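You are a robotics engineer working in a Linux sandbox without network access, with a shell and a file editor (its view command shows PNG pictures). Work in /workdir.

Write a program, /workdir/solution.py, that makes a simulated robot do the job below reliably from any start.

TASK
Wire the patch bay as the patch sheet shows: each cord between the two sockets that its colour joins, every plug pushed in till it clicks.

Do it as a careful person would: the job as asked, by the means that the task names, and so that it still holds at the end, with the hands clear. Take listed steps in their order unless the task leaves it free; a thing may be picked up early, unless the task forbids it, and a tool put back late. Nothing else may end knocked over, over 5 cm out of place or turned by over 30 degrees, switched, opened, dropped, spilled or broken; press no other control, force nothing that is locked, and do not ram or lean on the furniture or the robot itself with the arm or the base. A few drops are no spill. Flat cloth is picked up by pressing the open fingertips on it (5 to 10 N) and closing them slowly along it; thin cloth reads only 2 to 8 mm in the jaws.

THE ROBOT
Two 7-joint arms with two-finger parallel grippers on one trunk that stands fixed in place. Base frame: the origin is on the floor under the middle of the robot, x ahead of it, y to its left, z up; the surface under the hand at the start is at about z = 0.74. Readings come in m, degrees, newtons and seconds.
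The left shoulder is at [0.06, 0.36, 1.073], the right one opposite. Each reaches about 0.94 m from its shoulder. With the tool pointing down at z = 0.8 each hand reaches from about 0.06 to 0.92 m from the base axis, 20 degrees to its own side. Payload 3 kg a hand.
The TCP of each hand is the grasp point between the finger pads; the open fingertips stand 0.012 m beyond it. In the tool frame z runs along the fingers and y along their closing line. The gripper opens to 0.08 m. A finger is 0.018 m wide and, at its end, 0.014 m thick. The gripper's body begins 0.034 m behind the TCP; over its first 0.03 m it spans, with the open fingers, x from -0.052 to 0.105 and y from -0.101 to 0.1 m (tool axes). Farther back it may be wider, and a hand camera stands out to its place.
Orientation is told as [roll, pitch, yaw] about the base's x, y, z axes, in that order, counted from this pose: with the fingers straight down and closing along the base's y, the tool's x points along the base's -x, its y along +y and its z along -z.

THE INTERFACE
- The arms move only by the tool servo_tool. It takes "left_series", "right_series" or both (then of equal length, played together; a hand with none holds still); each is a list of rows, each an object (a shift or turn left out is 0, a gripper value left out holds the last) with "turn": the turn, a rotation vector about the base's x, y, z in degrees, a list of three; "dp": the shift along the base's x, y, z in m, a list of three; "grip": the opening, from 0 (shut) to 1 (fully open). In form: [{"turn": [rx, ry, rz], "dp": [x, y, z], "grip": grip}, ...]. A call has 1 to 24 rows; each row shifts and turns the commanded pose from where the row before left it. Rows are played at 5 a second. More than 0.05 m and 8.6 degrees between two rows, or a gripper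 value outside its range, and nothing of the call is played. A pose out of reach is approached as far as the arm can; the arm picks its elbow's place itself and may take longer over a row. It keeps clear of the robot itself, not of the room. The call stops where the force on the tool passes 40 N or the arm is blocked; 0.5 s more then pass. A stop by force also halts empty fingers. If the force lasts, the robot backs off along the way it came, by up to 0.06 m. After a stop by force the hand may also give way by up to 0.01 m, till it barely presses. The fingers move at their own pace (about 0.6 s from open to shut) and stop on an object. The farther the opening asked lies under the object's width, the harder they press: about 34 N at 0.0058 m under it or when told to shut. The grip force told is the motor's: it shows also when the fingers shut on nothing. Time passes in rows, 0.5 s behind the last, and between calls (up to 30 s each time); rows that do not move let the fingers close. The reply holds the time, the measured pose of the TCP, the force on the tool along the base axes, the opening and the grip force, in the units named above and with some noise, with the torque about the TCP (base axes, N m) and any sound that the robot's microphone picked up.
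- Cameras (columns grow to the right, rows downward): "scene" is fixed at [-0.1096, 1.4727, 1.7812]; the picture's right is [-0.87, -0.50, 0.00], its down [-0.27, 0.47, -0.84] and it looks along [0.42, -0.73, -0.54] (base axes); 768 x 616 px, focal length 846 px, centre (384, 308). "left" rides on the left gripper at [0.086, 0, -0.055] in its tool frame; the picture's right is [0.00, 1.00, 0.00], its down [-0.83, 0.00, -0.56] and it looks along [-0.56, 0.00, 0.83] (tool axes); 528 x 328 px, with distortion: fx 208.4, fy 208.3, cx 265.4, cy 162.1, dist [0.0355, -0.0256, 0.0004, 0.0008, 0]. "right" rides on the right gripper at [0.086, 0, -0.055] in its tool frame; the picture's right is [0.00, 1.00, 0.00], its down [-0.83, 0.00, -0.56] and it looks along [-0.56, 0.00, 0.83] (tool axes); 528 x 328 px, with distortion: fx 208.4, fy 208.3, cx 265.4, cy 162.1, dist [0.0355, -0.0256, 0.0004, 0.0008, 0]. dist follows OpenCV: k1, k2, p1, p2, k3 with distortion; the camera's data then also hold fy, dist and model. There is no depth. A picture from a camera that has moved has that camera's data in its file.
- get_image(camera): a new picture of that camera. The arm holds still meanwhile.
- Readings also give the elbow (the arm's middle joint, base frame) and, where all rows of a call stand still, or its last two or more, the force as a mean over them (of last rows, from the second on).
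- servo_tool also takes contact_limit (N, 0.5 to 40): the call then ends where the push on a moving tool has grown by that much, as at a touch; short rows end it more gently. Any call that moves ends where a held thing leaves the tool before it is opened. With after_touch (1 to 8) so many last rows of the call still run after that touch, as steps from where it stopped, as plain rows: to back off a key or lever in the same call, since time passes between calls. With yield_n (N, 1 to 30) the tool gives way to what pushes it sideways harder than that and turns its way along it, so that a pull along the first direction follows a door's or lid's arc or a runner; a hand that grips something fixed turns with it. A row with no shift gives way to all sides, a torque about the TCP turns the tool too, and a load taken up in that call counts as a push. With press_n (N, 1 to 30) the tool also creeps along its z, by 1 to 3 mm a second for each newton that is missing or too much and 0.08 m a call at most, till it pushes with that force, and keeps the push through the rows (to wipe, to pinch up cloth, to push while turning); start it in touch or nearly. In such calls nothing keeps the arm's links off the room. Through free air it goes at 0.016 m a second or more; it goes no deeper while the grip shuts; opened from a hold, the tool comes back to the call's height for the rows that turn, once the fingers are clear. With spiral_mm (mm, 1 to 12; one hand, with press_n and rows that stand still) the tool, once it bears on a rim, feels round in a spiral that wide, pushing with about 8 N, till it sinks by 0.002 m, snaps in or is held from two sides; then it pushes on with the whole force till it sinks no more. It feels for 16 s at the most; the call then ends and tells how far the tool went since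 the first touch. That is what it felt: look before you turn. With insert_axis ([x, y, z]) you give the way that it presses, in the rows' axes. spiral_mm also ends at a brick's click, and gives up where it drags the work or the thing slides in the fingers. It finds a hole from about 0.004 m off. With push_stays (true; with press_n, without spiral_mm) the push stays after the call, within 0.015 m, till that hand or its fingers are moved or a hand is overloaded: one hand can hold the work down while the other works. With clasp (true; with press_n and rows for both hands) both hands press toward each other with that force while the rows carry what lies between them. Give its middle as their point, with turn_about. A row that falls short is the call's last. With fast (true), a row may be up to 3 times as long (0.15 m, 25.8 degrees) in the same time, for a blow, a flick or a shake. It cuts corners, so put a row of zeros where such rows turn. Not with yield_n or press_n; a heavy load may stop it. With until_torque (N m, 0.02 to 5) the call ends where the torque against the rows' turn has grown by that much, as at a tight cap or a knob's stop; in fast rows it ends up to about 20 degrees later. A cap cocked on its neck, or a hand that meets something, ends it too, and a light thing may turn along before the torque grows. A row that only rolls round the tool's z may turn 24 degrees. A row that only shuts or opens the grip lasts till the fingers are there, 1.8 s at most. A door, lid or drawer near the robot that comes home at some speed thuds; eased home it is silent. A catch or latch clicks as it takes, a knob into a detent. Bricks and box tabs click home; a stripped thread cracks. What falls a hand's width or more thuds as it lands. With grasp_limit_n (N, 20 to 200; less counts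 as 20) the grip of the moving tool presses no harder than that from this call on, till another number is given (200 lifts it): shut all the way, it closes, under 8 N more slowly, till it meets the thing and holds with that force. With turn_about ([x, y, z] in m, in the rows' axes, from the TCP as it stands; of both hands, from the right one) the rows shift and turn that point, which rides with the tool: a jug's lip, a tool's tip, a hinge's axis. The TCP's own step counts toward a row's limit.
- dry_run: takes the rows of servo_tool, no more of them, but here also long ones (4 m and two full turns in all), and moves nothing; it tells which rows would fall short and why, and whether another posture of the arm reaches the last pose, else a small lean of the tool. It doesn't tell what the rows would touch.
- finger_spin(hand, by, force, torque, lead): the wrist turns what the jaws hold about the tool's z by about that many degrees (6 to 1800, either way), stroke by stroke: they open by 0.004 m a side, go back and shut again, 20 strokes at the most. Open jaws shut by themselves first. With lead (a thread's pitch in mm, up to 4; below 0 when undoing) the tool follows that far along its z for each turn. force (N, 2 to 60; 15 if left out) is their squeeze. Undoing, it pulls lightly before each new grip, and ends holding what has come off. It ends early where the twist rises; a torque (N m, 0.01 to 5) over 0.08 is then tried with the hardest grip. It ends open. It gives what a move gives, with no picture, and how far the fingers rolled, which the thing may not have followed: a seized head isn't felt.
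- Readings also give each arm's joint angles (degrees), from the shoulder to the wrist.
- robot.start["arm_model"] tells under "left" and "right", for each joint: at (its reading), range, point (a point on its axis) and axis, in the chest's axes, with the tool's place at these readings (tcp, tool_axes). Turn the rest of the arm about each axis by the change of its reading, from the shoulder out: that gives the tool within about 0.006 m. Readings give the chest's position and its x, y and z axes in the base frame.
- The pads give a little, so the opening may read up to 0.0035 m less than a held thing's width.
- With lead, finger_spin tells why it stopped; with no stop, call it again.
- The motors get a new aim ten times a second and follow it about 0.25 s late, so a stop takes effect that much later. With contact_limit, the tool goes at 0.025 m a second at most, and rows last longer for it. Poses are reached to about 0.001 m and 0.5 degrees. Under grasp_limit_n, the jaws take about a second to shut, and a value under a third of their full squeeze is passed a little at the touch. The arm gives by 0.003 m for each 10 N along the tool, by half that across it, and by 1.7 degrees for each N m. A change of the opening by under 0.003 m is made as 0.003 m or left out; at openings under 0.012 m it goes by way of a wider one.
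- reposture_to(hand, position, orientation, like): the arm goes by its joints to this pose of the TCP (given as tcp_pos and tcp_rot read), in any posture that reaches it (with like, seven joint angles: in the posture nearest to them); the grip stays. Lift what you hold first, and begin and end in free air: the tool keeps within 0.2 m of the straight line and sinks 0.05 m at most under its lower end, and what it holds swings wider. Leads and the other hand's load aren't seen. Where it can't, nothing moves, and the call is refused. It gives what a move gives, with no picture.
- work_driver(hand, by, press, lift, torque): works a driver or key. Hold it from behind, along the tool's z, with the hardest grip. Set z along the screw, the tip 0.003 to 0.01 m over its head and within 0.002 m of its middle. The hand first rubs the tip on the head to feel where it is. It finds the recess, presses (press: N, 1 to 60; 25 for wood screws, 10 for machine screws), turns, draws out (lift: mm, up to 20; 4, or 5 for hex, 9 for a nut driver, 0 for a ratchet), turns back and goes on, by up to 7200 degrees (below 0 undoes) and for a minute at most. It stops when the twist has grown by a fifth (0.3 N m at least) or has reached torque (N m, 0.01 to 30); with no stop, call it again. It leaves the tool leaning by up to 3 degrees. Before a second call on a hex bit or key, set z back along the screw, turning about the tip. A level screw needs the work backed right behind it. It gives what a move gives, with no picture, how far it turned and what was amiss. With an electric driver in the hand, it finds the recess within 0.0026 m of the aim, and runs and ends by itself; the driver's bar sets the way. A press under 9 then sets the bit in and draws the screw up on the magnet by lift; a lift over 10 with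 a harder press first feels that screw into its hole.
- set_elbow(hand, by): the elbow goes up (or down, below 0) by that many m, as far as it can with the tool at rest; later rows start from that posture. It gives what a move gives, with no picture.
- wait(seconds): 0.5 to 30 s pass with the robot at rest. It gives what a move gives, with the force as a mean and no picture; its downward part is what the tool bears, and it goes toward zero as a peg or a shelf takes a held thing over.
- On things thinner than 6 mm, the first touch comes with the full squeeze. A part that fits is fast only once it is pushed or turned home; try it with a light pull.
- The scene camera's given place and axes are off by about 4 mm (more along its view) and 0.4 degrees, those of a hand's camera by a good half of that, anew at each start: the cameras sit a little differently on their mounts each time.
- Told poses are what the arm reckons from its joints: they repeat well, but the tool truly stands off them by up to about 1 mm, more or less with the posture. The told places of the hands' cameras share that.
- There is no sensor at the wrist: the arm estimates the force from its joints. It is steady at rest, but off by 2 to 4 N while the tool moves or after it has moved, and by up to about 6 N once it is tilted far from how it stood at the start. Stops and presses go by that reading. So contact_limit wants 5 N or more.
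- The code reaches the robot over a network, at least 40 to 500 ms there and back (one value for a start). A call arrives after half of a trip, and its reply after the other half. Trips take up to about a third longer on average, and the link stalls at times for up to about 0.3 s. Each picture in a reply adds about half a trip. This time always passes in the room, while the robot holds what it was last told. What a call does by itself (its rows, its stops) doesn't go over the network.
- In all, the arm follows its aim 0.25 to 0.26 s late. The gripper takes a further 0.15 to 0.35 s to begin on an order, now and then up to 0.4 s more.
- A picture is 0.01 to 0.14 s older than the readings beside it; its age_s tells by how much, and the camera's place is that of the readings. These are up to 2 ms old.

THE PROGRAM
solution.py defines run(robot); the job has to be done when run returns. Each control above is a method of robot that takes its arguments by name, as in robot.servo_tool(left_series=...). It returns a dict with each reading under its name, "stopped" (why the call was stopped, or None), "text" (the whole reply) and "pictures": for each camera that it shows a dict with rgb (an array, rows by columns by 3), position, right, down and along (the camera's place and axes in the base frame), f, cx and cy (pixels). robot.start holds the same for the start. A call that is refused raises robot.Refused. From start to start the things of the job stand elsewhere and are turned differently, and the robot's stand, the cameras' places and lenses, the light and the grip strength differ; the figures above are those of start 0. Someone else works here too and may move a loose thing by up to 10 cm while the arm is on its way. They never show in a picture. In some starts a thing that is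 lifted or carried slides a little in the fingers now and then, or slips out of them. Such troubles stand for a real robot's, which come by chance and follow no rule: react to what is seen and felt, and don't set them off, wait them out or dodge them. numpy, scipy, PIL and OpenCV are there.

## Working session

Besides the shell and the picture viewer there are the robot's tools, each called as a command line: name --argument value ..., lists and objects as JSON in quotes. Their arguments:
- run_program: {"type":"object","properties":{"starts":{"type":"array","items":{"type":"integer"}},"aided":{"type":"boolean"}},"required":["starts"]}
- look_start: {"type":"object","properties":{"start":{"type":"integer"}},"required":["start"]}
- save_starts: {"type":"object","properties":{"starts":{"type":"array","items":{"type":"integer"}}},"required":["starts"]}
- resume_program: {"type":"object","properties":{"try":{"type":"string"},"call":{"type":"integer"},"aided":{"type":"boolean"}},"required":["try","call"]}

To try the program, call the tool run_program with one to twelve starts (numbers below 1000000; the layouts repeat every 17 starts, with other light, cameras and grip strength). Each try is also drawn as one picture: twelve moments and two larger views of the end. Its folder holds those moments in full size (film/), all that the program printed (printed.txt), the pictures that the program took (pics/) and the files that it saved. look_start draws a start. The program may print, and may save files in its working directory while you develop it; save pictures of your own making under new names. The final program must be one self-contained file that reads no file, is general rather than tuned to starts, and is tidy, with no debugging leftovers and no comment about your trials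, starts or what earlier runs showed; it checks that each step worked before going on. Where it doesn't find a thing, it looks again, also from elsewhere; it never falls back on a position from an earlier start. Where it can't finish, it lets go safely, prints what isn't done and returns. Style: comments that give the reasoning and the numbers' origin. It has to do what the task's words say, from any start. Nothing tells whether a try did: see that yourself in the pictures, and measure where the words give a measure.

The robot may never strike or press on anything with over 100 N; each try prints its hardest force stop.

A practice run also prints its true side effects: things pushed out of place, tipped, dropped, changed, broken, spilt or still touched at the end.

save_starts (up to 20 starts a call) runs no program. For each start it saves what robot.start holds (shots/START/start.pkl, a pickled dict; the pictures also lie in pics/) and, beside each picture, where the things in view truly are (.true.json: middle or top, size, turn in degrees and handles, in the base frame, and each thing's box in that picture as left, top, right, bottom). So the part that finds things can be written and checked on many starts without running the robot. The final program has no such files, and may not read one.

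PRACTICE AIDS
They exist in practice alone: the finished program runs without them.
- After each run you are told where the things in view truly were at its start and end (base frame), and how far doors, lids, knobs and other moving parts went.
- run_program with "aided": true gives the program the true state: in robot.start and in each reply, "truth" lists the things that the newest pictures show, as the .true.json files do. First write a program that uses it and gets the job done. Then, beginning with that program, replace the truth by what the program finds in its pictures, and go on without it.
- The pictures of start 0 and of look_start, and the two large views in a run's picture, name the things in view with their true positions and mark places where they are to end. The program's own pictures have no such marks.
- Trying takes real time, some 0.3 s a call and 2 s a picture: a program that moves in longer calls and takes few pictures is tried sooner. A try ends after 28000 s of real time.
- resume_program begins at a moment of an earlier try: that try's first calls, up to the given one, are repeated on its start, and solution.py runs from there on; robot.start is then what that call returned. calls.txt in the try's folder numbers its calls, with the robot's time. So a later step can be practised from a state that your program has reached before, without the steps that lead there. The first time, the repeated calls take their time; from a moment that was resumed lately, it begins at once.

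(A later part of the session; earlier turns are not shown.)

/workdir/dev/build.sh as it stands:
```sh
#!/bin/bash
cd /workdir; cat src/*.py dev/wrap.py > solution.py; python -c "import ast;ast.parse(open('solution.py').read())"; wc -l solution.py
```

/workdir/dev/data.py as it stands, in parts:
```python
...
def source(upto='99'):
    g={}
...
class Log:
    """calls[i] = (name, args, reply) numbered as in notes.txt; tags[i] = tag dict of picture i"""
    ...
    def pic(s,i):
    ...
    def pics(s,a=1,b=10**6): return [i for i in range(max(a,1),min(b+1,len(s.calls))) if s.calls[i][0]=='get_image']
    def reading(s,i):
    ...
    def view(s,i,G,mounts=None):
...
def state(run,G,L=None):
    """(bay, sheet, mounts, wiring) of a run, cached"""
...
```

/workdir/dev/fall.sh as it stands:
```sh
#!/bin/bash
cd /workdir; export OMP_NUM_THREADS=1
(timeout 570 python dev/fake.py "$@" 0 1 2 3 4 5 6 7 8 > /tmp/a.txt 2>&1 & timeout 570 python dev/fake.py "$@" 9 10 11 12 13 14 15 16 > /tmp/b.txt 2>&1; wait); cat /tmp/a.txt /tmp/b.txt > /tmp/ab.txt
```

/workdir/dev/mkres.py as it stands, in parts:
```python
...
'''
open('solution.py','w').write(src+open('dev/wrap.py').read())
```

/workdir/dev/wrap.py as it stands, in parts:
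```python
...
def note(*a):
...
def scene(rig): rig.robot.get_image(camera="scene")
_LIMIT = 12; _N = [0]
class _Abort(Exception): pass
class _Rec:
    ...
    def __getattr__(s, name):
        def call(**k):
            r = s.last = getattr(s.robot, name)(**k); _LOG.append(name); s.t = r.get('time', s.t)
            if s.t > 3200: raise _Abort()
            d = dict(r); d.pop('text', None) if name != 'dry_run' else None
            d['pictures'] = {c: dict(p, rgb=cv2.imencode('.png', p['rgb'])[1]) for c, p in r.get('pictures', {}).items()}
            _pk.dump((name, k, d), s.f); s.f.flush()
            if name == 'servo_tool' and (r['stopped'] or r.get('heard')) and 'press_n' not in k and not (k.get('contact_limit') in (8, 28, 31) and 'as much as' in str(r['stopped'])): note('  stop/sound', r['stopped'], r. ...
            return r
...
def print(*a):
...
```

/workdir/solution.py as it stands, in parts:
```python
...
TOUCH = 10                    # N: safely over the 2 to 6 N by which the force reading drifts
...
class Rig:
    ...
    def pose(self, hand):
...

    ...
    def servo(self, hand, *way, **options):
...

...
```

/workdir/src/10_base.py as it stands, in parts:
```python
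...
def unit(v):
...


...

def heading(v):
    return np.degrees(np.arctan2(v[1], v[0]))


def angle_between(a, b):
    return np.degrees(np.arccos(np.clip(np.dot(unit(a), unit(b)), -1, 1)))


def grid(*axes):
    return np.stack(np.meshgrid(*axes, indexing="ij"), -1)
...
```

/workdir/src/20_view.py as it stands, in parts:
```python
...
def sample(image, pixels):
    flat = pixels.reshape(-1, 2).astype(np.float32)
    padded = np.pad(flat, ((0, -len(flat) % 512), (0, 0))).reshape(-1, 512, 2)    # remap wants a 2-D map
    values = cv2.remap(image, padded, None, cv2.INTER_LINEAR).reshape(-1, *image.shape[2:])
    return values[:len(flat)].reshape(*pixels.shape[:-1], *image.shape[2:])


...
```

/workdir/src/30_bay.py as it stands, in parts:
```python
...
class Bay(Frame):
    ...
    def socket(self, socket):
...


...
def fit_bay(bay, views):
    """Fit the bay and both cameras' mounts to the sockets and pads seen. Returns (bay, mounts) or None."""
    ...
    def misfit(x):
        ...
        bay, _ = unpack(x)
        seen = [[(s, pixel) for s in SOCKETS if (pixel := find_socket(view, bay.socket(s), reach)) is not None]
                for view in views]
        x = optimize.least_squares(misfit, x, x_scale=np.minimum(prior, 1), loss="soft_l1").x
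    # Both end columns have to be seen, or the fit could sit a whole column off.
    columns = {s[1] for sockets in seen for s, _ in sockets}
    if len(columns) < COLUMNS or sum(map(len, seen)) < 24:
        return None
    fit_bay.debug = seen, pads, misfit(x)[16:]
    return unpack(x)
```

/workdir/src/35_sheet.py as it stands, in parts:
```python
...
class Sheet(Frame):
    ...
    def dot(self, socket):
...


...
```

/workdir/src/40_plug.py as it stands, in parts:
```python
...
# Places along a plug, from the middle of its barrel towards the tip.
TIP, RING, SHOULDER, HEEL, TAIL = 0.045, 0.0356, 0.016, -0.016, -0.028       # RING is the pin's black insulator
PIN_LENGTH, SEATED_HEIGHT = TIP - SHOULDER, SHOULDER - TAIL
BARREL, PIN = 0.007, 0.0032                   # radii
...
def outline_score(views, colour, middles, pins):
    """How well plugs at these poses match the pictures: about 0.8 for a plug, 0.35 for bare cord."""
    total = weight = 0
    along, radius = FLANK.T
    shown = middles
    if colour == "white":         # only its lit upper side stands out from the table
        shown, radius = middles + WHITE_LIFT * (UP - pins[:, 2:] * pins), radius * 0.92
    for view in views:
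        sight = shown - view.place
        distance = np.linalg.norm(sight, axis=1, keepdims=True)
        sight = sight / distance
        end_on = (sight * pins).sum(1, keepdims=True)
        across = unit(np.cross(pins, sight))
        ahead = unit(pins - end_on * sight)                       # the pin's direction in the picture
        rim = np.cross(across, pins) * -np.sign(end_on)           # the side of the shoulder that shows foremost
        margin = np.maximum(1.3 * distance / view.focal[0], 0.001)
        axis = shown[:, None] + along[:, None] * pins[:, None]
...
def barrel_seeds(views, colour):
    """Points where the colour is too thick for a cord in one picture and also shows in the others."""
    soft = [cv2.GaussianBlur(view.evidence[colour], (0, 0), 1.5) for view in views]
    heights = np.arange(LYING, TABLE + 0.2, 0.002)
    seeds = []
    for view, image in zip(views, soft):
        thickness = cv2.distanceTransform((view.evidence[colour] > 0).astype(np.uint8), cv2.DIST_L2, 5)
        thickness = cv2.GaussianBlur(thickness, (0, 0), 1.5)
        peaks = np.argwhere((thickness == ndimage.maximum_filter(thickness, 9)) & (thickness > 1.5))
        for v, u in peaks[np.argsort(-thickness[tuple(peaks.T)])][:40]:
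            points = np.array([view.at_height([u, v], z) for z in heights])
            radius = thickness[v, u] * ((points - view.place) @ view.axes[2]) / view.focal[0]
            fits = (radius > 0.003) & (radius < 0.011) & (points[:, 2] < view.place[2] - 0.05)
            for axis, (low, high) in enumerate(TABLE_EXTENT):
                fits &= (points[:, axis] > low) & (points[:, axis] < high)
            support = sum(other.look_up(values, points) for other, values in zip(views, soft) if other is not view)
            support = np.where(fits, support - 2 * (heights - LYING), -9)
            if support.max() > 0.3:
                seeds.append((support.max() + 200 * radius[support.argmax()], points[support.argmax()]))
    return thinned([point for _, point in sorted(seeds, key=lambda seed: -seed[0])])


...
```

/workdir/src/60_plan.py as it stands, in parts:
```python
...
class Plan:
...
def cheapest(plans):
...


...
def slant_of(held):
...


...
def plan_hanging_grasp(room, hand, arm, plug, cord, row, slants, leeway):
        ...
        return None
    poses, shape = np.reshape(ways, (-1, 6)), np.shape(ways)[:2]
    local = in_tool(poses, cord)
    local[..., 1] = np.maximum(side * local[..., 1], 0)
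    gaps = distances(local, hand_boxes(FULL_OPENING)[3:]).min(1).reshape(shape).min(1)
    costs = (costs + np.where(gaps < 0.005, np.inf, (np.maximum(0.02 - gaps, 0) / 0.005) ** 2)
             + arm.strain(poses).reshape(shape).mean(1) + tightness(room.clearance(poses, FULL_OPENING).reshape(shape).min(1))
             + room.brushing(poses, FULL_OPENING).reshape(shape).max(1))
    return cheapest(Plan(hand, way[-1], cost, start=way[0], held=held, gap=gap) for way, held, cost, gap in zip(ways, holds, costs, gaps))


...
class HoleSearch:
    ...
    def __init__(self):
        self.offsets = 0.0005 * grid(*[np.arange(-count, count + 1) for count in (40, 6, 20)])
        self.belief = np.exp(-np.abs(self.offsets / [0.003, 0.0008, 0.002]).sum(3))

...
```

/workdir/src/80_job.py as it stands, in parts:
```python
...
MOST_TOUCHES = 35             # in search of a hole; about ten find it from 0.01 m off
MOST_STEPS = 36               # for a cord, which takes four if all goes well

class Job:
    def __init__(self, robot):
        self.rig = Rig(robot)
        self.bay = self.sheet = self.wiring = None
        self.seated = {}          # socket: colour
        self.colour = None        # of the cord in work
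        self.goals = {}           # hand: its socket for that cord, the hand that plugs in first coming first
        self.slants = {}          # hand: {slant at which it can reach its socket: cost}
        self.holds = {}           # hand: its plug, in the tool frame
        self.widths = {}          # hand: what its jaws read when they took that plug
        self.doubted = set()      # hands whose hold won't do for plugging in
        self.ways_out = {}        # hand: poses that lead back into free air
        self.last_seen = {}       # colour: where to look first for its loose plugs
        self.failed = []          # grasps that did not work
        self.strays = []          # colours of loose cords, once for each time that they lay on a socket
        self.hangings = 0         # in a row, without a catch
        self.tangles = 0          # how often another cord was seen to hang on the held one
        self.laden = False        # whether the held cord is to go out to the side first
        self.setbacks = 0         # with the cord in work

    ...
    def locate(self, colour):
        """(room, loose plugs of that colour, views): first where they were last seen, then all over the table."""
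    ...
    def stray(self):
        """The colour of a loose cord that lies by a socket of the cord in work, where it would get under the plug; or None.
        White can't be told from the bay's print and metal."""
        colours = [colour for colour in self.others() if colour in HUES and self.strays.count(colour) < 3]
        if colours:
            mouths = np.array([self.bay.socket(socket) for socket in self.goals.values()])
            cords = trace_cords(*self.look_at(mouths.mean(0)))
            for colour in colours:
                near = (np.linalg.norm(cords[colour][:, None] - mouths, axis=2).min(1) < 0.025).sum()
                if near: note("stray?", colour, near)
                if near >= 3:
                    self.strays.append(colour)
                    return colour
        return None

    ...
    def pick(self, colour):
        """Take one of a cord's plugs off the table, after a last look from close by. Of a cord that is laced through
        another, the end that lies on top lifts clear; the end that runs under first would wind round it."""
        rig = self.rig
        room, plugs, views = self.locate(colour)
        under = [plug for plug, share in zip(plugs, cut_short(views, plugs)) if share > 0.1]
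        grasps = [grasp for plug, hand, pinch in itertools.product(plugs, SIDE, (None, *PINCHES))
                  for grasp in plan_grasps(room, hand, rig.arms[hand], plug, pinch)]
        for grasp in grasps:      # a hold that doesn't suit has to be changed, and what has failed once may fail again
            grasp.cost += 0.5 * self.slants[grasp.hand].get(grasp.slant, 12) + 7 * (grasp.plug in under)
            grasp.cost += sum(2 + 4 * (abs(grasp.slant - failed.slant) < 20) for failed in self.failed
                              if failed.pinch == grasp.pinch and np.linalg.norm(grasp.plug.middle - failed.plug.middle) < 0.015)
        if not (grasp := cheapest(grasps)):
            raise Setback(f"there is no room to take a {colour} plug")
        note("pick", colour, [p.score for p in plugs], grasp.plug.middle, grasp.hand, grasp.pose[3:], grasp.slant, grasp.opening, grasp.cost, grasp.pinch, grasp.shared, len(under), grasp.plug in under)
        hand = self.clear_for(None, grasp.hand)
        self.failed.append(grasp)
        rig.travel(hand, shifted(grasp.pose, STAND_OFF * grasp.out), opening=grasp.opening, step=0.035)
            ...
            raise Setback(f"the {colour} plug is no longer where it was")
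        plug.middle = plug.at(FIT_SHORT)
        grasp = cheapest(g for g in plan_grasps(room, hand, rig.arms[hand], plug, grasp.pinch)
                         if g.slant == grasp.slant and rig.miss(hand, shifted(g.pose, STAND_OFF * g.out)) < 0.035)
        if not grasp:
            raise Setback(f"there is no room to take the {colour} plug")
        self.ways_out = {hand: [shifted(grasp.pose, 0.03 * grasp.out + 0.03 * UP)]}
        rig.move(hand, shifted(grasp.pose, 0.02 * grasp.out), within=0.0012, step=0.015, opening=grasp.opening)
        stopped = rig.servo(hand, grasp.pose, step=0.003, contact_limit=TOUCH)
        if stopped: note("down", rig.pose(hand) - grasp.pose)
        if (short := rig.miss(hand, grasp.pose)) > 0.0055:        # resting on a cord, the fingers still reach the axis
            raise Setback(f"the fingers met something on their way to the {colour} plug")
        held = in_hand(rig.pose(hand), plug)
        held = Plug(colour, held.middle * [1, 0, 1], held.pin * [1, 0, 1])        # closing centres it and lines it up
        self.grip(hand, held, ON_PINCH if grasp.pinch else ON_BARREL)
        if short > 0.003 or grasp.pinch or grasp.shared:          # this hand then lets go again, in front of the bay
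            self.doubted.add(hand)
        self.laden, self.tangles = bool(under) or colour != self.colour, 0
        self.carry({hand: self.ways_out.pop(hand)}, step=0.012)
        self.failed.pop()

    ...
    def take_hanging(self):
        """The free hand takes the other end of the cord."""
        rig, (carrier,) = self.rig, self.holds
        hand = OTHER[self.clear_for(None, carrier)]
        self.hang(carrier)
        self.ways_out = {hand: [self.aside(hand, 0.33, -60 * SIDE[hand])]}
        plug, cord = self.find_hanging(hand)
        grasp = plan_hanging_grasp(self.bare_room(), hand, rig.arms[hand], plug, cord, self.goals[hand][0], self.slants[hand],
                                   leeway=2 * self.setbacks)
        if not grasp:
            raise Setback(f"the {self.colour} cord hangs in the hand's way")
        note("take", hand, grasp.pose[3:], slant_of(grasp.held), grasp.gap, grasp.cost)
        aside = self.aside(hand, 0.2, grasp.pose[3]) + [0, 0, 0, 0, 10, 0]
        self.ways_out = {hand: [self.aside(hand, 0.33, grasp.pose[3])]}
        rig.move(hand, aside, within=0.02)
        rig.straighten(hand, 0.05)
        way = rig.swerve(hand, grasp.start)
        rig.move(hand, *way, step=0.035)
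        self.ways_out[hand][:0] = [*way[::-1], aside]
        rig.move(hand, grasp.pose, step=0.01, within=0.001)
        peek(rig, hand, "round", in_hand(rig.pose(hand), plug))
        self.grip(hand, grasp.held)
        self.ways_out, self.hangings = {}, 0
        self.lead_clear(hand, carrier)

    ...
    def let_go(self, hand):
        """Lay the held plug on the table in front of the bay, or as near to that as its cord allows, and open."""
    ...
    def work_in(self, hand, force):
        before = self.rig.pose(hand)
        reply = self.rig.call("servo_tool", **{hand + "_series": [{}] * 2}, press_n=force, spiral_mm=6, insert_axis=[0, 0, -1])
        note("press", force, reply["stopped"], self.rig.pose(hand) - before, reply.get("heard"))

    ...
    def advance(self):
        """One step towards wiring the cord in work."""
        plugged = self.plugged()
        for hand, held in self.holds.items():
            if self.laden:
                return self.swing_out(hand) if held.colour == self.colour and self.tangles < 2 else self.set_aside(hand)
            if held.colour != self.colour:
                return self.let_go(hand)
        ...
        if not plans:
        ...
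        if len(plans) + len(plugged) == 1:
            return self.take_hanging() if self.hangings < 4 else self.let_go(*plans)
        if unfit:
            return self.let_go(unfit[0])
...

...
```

```bash
cd /workdir && python - <<'E'
import re
def sub(f,a,b,n=1):
    s=open(f).read(); assert s.count(a)==n,(f,a,s.count(a)); open(f,'w').write(s.replace(a,b))
sub('src/20_view.py','np.pad(flat, ((0, -len(flat) % 512), (0, 0)))','np.pad(flat, ((0, 512 - len(flat) % 512), (0, 0)))')
sub('src/60_plan.py','for count in (40, 6, 20)]','for count in (40, 6, 28)]')
J='src/80_job.py'
sub(J,'''        self.hangings = 0         # in a row, without a catch
''','''        self.hangings = 0         # in a row, without a catch
        self.ill_hung = None      # (hand, place): it laid down a cord there whose other end could not be caught
''')
sub(J,'''        for grasp in grasps:      # a hold that doesn't suit has to be changed, and what has failed once may fail again
''','''        if self.ill_hung:         # a kink makes a plug hang askew; the other end, or the other hand, shows it another way
            (hand, place), self.ill_hung = self.ill_hung, None
            same = min(plugs, key=lambda plug: np.linalg.norm(plug.middle - place))
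            for grasp in grasps:
                grasp.cost += 6 * (grasp.plug is same) + 3 * (grasp.hand == hand)
        for grasp in grasps:      # a hold that doesn't suit has to be changed, and what has failed once may fail again
''')
sub(J,'''            return self.take_hanging() if self.hangings < 4 else self.let_go(*plans)
''','''            if self.hangings < 4:
                return self.take_hanging()
            (hand,) = plans
            self.ill_hung = hand, self.let_go(hand)
            return None
''')
E
grep -n "def let_go" -A22 src/80_job.py | head -30; sed -n 1,135p dev/fake.py | cut -c1-220
```

```text
405:    def let_go(self, hand):
406-        """Lay the held plug on the table in front of the bay, or as near to that as its cord allows, and open."""
407-        rig = self.rig
408-        if not self.plugged():
409-            with contextlib.suppress(Setback):
410-                self.side_by_side(0.93)
411-        pose = rig.pose(hand)
412-        pose[0] = min(pose[0], self.bay.origin[0] - 0.16)
413-        self.lay_down(hand, pose)
414-
415-    def lay_down(self, hand, pose):
416-        rig = self.rig
417-        below = max(self.holds.pop(hand).at(TIP)[2], 0.017)
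418-        rig.servo(hand, pose, np.r_[pose[:2], TABLE + below + 0.008, pose[3], 0, 0], step=0.015, contact_limit=TAUT)
419-        rig.set_opening(hand, FULL_OPENING / 2)
420-        self.shake_out(hand)
421-        self.hangings = 0
422-
423-    def shake_out(self, hand):
424-        """A cord may have caught behind an empty hand's camera. Over the table, with the camera turned down, it slides off.
425-        While the other hand has that cord, this one draws away before it turns; at a pull, the other lets go."""
426-        rig, (x, y, _) = self.rig, self.bay.origin
427-        aside = max(SIDE[hand] * y / 2 + 0.27, SIDE[hand] * rig.pose(OTHER[hand])[1] + 0.3)
"""kinematic fake of the robot with stubbed perception: python dev/fake.py [-v] [-f rate] layouts"""
from data import *
import time, traceback
args=sys.argv[1:]; VERB='-v' in args; args=[a for a in args if a!='-v']
LACE=float(os.environ.get('LACE',0)); RATE=0; TRACE=None; GAP=float(os.environ.get('GAP',.015))
if '-t' in args: i=args.index('-t'); TRACE=int(args[i+1]),int(args[i+2]),args[i+3]; del args[i:i+4]
if '-f' in args: i=args.index('-f'); RATE=float(args[i+1]); del args[i:i+2]
G=source(); globals().update({k:v for k,v in G.items() if not k.startswith('__')})
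lay,wiring=pickle.load(open('dev/lay.pkl','rb')); STOCK=pickle.load(open('dev/stock.pkl','rb'))
def where():
    return '/'.join(f.name for f in traceback.extract_stack() if f.filename=='sol' and f.name not in('run','wire','advance','call','play','servo','go','move','carry'))
class Fake:
    Refused=KeyError
    def __init__(s,n):
        s.start=pickle.load(open(f'shots/{n}/start.pkl','rb')); s.arms={h:Arm(s.start,h) for h in SIDE}
        s.q={h:np.array(s.start[h+'_joint angles'],float)[None] for h in SIDE}; s.w={h:.08 for h in SIDE}; s.t=0; s.n=0; s.flags={}; s.job=None
        s.rng=np.random.default_rng(n)
    def tp(s,h):
        _,_,p,T=s.arms[h].forward(s.q[h]); return p[0],T[0]
    def reply(s,**k):
        r=dict(stopped=None,time=s.t); s.n+=1
        for h in SIDE:
            p,T=s.tp(h); r[h+'_tcp_pos']=p; r[h+'_tcp_rot']=Rotation.from_matrix(T@FINGERS_DOWN).as_euler('xyz',degrees=True)
            r[h+'_gripper_width']=s.w[h]; r[h+'_joint angles']=s.q[h][0].copy(); r[h+'_wrist_force']=np.zeros(3); r[h+'_elbow']=s.arms[h].forward(s.q[h])[0][0,3]
        if TRACE and TRACE[0]<=s.n<=TRACE[1]:
            print(s.n,where()[-28:].rjust(28),*[f"{as_pose(h,*s.tp(h))[:3].round(2)} {as_pose(h,*s.tp(h))[3:].round().astype(int)} {s.q[h][0].round().astype(int)}" for h in SIDE if h[0] in TRACE[2]])
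        r.update(k); return r
    def flag(s,what,h,val):
        k=(s.job.colour,h[0],where(),what)
        if k not in s.flags or abs(val)>abs(s.flags[k][0]): s.flags[k]=(val,s.n,as_pose(h,*s.tp(h)),s.q[h][0].round())
    def check(s,h,miss):
        q=s.q[h][0]; pts=s.arms[h].forward(s.q[h])[0][0]
        if miss>.01: s.flag('miss',h,miss)
        if q[3]>171: s.flag('q4',h,q[3])
        if abs(q[4])>158: s.flag('q5',h,q[4])
        if q[5]<-10: s.flag('q6',h,q[5])
        if q[6]<-204 or q[6]>114: s.flag('q7',h,q[6])
        if pts[3,2]<.95: s.flag('elbow',h,1/pts[3,2])
        if pts[4,2]<.85: s.flag('wristlow',h,1/pts[4,2])
        j=s.job
        if j.sheet is not None:
            room=s.room(); pose=as_pose(h,*s.tp(h))[None]; c=room.clearance(pose,s.w[h])[0]
            if c<0.001 and not (h in j.holds or s.w[h]<.03) or c<-.0075 or (c<0.001 and s.bare.clearance(pose,s.w[h])[0]<.001): s.flag('touch',h,c-1e-3)
        if np.linalg.norm(s.tp('left')[0]-s.tp('right')[0])<.5:
            g=arm_gap(G,s.arms,{k:s.q[k][0] for k in SIDE},s.w)
            if g[0]<GAP: s.flag('gap '+g[1],h,g[0]-1)
        if len(j.holds)==2:
            d=np.linalg.norm(s.tp('left')[0]-s.tp('right')[0])
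            if d>.36 and 'take_hanging' not in where() and 'side_by_side' not in where() or d>.41: s.flag('taut',h,d)
        elif len(j.holds)==1 and h in j.holds:
            for k in j.goals.values():
                if k in j.seated:
                    d=np.linalg.norm(s.tp(h)[0]-j.bay.socket(k)-SEATED_HEIGHT*UP)
                    if d>.35: s.flag('taut',h,d)
    def room(s):
        key=tuple(s.job.seated)
        if getattr(s,'key',None)!=key: s.key=key; s._room=s.job.bare_room(); s.bare=Room(s.job.bay,s.job.sheet,{})
        return s._room
    def servo_tool(s,press_n=None,contact_limit=None,spiral_mm=None,insert_axis=None,fast=False,**series):
        assert set(series)<={'left_series','right_series'},series
        n={len(v) for v in series.values()}; assert len(n)==1; n=n.pop(); assert 1<=n<=24
        cmd={k[:-7]:list(s.tp(k[:-7])) for k in series}; extra={}
        if press_n:
            h,=cmd; s.t+=4
            if press_n>20 and s.rng.random()>2*RATE: extra['heard']='snap'; cmd[h][0]=cmd[h][0]-DETENT*UP
        if contact_limit in (28,31):
            n=7; extra['stopped']='touch'; s.t+=2
            if s.rng.random()>2*RATE: extra['heard']='snap'
            else: n=1
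        elif contact_limit: s.t+=max(sum(max(np.linalg.norm(r['dp'])/.025-.2,0) for r in v) for v in series.values())
        if contact_limit==20 and 'find_hole' not in where() and s.rng.random()<RATE/3: n=n//2+1; extra['stopped']='taut'
        if contact_limit==12 and 'release' in where() and s.rng.random()<RATE: n=n//2+1; extra['stopped']='touch'
        for i in range(n):
            for h,c in cmd.items():
                row=series[h+'_series'][i]; dp=np.array(row.get('dp',[0,0,0])); t=np.array(row.get('turn',[0,0,0]))
                assert np.linalg.norm(dp)<=.05*(1+2*fast) and np.linalg.norm(t)<=8.6,row
                if 'grip' in row:
                    assert 0<=row['grip']<=1
                    s.w[h]=row['grip']*.08 or ((.0045 if s.w[h]<.0145 else .0135) if s.rng.random()>RATE else 0.)
                c[0]=c[0]+dp; c[1]=Rotation.from_rotvec(t,degrees=True).as_matrix()@c[1]
                goal=as_pose(h,*c)[None]
                for _ in range(3 if i<n-1 else 8): s.q[h],_,miss=s.arms[h].towards(s.q[h],goal)
                s.check(h,miss[0])
                if h in s.job.holds and s.rng.random()<RATE/150 and not press_n:
                    s.w[h]=0.; s.t+=.2*i+.8; return s.reply(stopped='the held thing left the tool')
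        s.t+=.2*n+.8
        return s.reply(**extra)
    def set_elbow(s,hand,by):
        A=s.arms[hand]; goal=as_pose(hand,*s.tp(hand))[None]; z0=A.forward(s.q[hand])[0][0,3,2]
        for _ in range(200):
            z=A.forward(s.q[hand]+np.r_[np.zeros((1,7)),np.eye(7)*.1])[0][:,3,2]
            if z[0]>z0+by: break
            q=s.q[hand]+unit(z[1:]-z[0])
            for _ in range(2): q=A.towards(q,goal)[0]
            s.q[hand]=q
        s.t+=3; return s.reply()
    def reposture_to(s,hand,position,orientation,like):
        s.q[hand]=np.array(like)[None]; s.t+=2.5; r=s.reply()
        assert np.abs(Rotation.from_euler('xyz',orientation,degrees=True).as_matrix()@FINGERS_DOWN-s.tp(hand)[1]).max()<.02
        return r
class V:
    def __init__(s,h): s.hand=h
    def remount(s,m): pass
def trial(n):
    F=Fake(n); o,y,so,sy=lay[n]; bay=Bay(*o,y); sheet=Sheet(*so,sy,30); loose,cords=STOCK[n]
    def note(*a):
        if VERB: print('#%d'%F.n,*a)
        elif a[0] in('swing','stray','elbow'): F.flag(a[0],a[1],1)
    def find_plugs(views,colour):
        if 'find_hanging' in where(): return [hanging(views)]
        return [Plug(c,m,p,.8) for c,m,p in loose if c==colour]
    def hanging(views,spot=None):
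        r=np.random.default_rng(F.job.hangings+len(F.job.seated)*7+n*100+F.n//50)
        return Plug(F.job.colour,F.job.station(views[0].hand)+r.normal(size=3)*[.015,.015,.008]+.07*UP,-UP+r.normal(size=3)*.15,.8)
    def trace(*a):
        d={c:cords.get(c,np.zeros((0,3))) if c not in F.job.seated.values() else np.zeros((0,3)) for c in COLOURS}
        if where().endswith('stray'):
            for c in d:
                if F.rng.random()<LACE/4: d[c]=np.tile(bay.socket(F.job.goals['left']),(5,1))
        return d
    Rig.picture=lambda s,h:(setattr(F,'t',F.t+.5),V(h))[1]
    G.update(note=note,peek=lambda*a:0,scene=lambda*a:0,find_bay=lambda v:bay,fit_bay=lambda b,v:(bay,{h:np.zeros(6) for h in SIDE}),read_sheet=lambda v:(sheet,wiring),
      add_evidence=lambda*a:0,find_plugs=find_plugs,trace_cords=trace,cut_short=lambda v,p:(F.rng.random(len(p))<LACE)*.3,shows_in_air=lambda*a:.15*(F.rng.random()<LACE/4),refine=lambda v,p,*a,**k:Plug(p.colour,p.middle,
      find_hanging_white=hanging,follow_cord=lambda v,p:p.at(TAIL)+np.cumsum([.008*unit(-p.pin*.8**i+UP*(1-.8**i)) for i in range(25)],0),plug_shows=lambda*a:F.rng.random()<.6,find_socket=lambda*a:None,
      print=lambda*a:print('   ',F.n,F.job.colour,*a))
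    init=Job.__init__
    def mine(s,r): init(s,r); F.job=s
    Job.__init__=mine; t=time.time()
    try: G['run'](F)
    finally: Job.__init__=init
    print(f'== {n}: calls {F.n} sim {F.t:.0f} cpu {time.time()-t:.0f}')
    for k,v in F.flags.items(): print('     ',*k,'%.3f'%v[0],v[1],v[2][:3].round(2),v[2][3:].round().astype(int),v[3].astype(int))
for n in map(int,args): trial(n)
```

```bash
cd /workdir && python - <<'E'
def sub(f,a,b,n=1):
    s=open(f).read(); assert s.count(a)==n,(f,a,s.count(a)); open(f,'w').write(s.replace(a,b))
J='src/80_job.py'
sub(J,'''        self.ill_hung = None      # (hand, place): it laid down a cord there whose other end could not be caught
''','''        self.gave_up = None       # the hand that laid the cord down because its other end could not be caught
''')
sub(J,'''        if self.ill_hung:         # a kink makes a plug hang askew; the other end, or the other hand, shows it another way
            (hand, place), self.ill_hung = self.ill_hung, None
            same = min(plugs, key=lambda plug: np.linalg.norm(plug.middle - place))
            for grasp in grasps:
                grasp.cost += 6 * (grasp.plug is same) + 3 * (grasp.hand == hand)
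''','''        if self.gave_up:          # behind a kink a plug hangs askew, in a way that may suit only one hand: change ends
            held_before = min(plugs, key=lambda plug: np.linalg.norm(plug.middle - laid_down))
            for grasp in grasps:
                grasp.cost += 9 * ((grasp.plug is held_before) == (grasp.hand == self.gave_up))
''')
sub(J,'''        rig = self.rig
        room, plugs, views = self.locate(colour)
''','''        rig, laid_down = self.rig, self.last_seen.get(self.colour)
        room, plugs, views = self.locate(colour)
''')
sub(J,'''        self.laden, self.tangles = bool(under) or colour != self.colour, 0
''','''        self.laden, self.tangles, self.gave_up = bool(under) or colour != self.colour, 0, None
''')
sub(J,'''            (hand,) = plans
            self.ill_hung = hand, self.let_go(hand)
            return None
''','''            (self.gave_up,) = plans
            return self.let_go(self.gave_up)
''')
E
cat > dev/fuzz.py <<'E'
# vision on odd pairs of pictures: must not raise
from data import *
import random, traceback, time, warnings
G=source(); G['note']=lambda*a:0
random.seed(int(sys.argv[1])); t0=time.time(); n=0; seen=set()
runs=[os.path.basename(r) for r in glob.glob('/workdir/runs/028_*')]
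while time.time()-t0<float(sys.argv[2]):
    run=random.choice(runs); L=Log(run); bay,sheet,mounts,wiring=state(run,G,L)
    P=[i for i in L.pics() if L.pic(i)[0]!='scene']
    for _ in range(8):
        a=random.randrange(len(P)-1); ids=[P[a],P[a+1] if random.random()<.6 else random.choice(P)]
        V=[L.view(i,G,mounts) for i in ids]; k=random.random()
        if k<.15:
            for v in V: v.rgb=np.float32(np.full_like(v.rgb,random.choice([3,120,250]))+np.random.default_rng(0).normal(size=v.rgb.shape)).clip(0,255)
        c=random.choice(G['COLOURS']); spot=np.array([.42,0,.81]); n+=1
        def plugs():
            pl=G['find_plugs'](V,c)
            if pl: G['cut_short'](V,pl[:2]); G['follow_cord'](V,pl[0]); G['refine'](V[:1],pl[0],.003,.08,level=True)
        for name,f in dict(ev=lambda:[G['add_evidence'](v,bay,sheet) for v in V],trace=lambda:G['trace_cords'](*V),plugs=plugs,air=lambda:G['shows_in_air'](V,c,spot),
                  sock=lambda:[(G['find_socket'](V[0],bay.socket(s),.003),G['plug_shows'](V[0],c,bay.socket(s))) for s in G['SOCKETS']],
                  white=lambda:G['find_hanging_white'](V,spot),sheet=lambda:G['read_sheet'](V[0]),
                  bay=lambda:random.random()<.2 and (G['find_bay'](V),G['fit_bay'](bay,V))).items():
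            try:
                with warnings.catch_warnings():
                    warnings.simplefilter('error'); f()
            except Exception as e:
                key=(name,str(e)[:60])
                if key not in seen: seen.add(key); print(run,ids,k<.15,name,''.join(traceback.format_exc().splitlines(True)[-4:])[:420])
print(n,'cases')
E
export OMP_NUM_THREADS=1; python dev/fuzz.py 1 200 & python dev/fuzz.py 2 200; wait
```

```text
248 cases
240 cases
```

```bash
cd /workdir && python - <<'E'
def sub(f,a,b,n=1):
    s=open(f).read(); assert s.count(a)==n,(f,a,s.count(a)); open(f,'w').write(s.replace(a,b))
J='src/80_job.py'
sub(J,'''        self.gave_up = None       # the hand that laid the cord down because its other end could not be caught
''','''        self.given_up = {}        # colour: the hand that laid that cord down because its other end could not be caught
''')
sub(J,'''        if self.gave_up:          # behind a kink a plug hangs askew, in a way that may suit only one hand: change ends
''','''        if colour in self.given_up:       # behind a kink a plug hangs askew, which may suit only one hand: change ends
''')
sub(J,'(grasp.hand == self.gave_up)','(grasp.hand == self.given_up[colour])')
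sub(J,'self.last_seen.get(self.colour)','self.last_seen.get(colour)')
sub(J,'''        self.laden, self.tangles, self.gave_up = bool(under) or colour != self.colour, 0, None
''','''        self.laden, self.tangles = bool(under) or colour != self.colour, 0
        self.given_up.pop(colour, None)
''')
sub(J,'''            (self.gave_up,) = plans
            return self.let_go(self.gave_up)
''','''            (self.given_up[self.colour],) = plans
            return self.let_go(*plans)
''')
sub(J,'''        stopped = rig.servo(hand, grasp.pose, step=0.003, contact_limit=TOUCH)
        if stopped: note("down", rig.pose(hand) - grasp.pose)
''','''        rig.servo(hand, grasp.pose, step=0.003, contact_limit=TOUCH)
        if rig.reading["stopped"]: note("down", rig.pose(hand) - grasp.pose)
''')
sub(J,'''                near = (np.linalg.norm(cords[colour][:, None] - mouths, axis=2).min(1) < 0.025).sum()
                if near: note("stray?", colour, near)
                if near >= 3:
''','''                if (np.linalg.norm(cords[colour][:, None] - mouths, axis=2).min(1) < 0.025).sum() >= 3:
                    note("stray!", colour)
''')
sub(J,'''        before = self.rig.pose(hand)
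        reply = self.rig.call(''','''        before = self.rig.pose(hand)  # dev
        self.rig.call(''')
sub(J,'reply["stopped"], self.rig.pose(hand) - before, reply.get("heard")','self.rig.reading["stopped"], self.rig.pose(hand) - before, self.rig.reading.get("heard")')
sub(J,'slant_of(grasp.held), grasp.gap, grasp.cost','slant_of(grasp.held), 0.0, grasp.cost')
sub('src/60_plan.py','''    return cheapest(Plan(hand, way[-1], cost, start=way[0], held=held, gap=gap) for way, held, cost, gap in zip(ways, holds, costs, gaps))
''','''    return cheapest(Plan(hand, way[-1], cost, start=way[0], held=held) for way, held, cost in zip(ways, holds, costs))
''')
sub('src/30_bay.py','''    fit_bay.debug = seen, pads, misfit(x)[16:]
''','')
sub('src/40_plug.py','''TIP, RING, SHOULDER, HEEL, TAIL = 0.045, 0.0356, 0.016, -0.016, -0.028       # RING is the pin's black insulator
''','''TIP, SHOULDER, HEEL, TAIL = 0.045, 0.016, -0.016, -0.028
''')
sub('dev/wrap.py','_LIMIT = 12','_LIMIT = 24')
sub('dev/wrap.py','s.t > 3200','s.t > 4200')
E
cat > dev/final.py <<'E'
"""solution.py without the development lines"""
import ast, glob, re, sys, builtins
lines=''.join(open(f).read() for f in sorted(glob.glob('/workdir/src/*.py'))).splitlines(True)
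dev=re.compile(r'^\s*((if .*: |else: )?note\(|peek\(|scene\()|# dev$')
text=''.join(l for l in lines if not dev.search(l.rstrip('\n')))
tree=ast.parse(text)
open(sys.argv[1] if len(sys.argv)>1 else '/workdir/solution.py','w').write(text)
loads={n.id for n in ast.walk(tree) if isinstance(n,ast.Name) and isinstance(n.ctx,ast.Load)}|{n.attr for n in ast.walk(tree) if isinstance(n,ast.Attribute) and isinstance(n.ctx,ast.Load)}
stores={n.id for n in ast.walk(tree) if isinstance(n,ast.Name) and isinstance(n.ctx,ast.Store)}|{n.name for n in ast.walk(tree) if isinstance(n,(ast.FunctionDef,ast.ClassDef))}|{n.attr for n in ast.walk(tree) if isinstance(n,ast.Attribute) and isinstance(n.ctx,ast.Store)}
args={a.arg for n in ast.walk(tree) if isinstance(n,ast.arguments) for a in n.args+[x for x in (n.vararg,n.kwarg) if x]+n.kwonlyargs}
print('unused',sorted(stores-loads-{'_','run','__init__'}))
print('undefined',sorted({n.id for n in ast.walk(tree) if isinstance(n,ast.Name)}-stores-args-set(dir(builtins))))
for f in ast.walk(tree):
    if isinstance(f,ast.FunctionDef):
        N=[n for n in ast.walk(f) if isinstance(n,ast.Name)]
        u=({n.id for n in N if isinstance(n.ctx,ast.Store)}|{a.arg for a in f.args.args})-{n.id for n in N if isinstance(n.ctx,ast.Load)}-{'_','self'}
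        if u: print('unused in',f.name,u)
print(len(text.splitlines()),'lines; over 130:',[i+1 for i,l in enumerate(text.splitlines()) if len(l)>130], 'over 120:',sum(len(l)>120 for l in text.splitlines()))
E
python dev/final.py /tmp/final.py; grep -rn "RING\|\.debug" dev/*.py | head; LACE=0.35 GAP=0.005 bash dev/fall.sh -f 0.12;  grep -E "All cords|Not wired|Traceback|No cord|Error" /tmp/ab.txt | awk '{$1="";print}' | sort | uniq -c; grep -c "^==" /tmp/ab.txt
```

```text
unused ['angle_between', 'heading']
undefined ['Rotation', 'contextlib', 'cv2', 'itertools', 'ndimage', 'np', 'optimize', 'refusal', 'setback']
unused in barrel_seeds {'image'}
1971 lines; over 130: [1059, 1269, 1875, 1899] over 120: 48
dev/r2.py:9:    print(c['run'][9:],c['i'],c['colour'][:3],None if w.first is None else np.round((w.first-[RING,0,SHOULDER])*1e3,1),None if d is None else np.round(d*1e3,1))
dev/t13.py:12:    j=L.job(G); seen,pads,res=G['fit_bay'].debug
dev/t5.py:20:            msg='%.0f/%.0f'%(p.score*100,p.debug[1]*10)
dev/w3.py:12:    print(' plugs',[(p.at(.008),p.pin,round(p.score,2),np.round(p.debug,2)) for p in G['find_plugs'](vs,col)])
     14  orange All cords are wired.
      2  orange Not wired: blue.
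      1  orange Not wired: green.
17
```

```bash
cd /workdir && python - <<'E'
def sub(f,a,b,n=1):
    s=open(f).read(); assert s.count(a)==n,(f,a,s.count(a)); open(f,'w').write(s.replace(a,b))
blk='''def heading(v):
    return np.degrees(np.arctan2(v[1], v[0]))


def angle_between(a, b):
    return np.degrees(np.arccos(np.clip(np.dot(unit(a), unit(b)), -1, 1)))


'''
sub('src/10_base.py',blk,'')
open('src/15_dev.py','w').write('\n\n'+blk.rstrip('\n')+'\n')
sub('dev/final.py',"sorted(glob.glob('/workdir/src/*.py')))","sorted(glob.glob('/workdir/src/*.py')) if 'dev' not in f)")
sub('src/40_plug.py','''    for view, image in zip(views, soft):
        thickness''','''    for view in views:
        thickness''')
sub('src/80_job.py','MOST_STEPS = 36 ','MOST_STEPS = 48 ')
E
python dev/final.py /tmp/final.py; bash dev/build.sh; GAP=0.005 bash dev/fall.sh;  grep -E "All cords|Not wired|Traceback|No cord|Error" /tmp/ab.txt | awk '{$1="";print}' | sort | uniq -c
```

```text
unused []
undefined ['Rotation', 'contextlib', 'cv2', 'itertools', 'ndimage', 'np', 'optimize', 'refusal', 'setback']
1963 lines; over 130: [1051, 1261, 1867, 1891] over 120: 48
2053 solution.py
     17  orange All cords are wired.
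```

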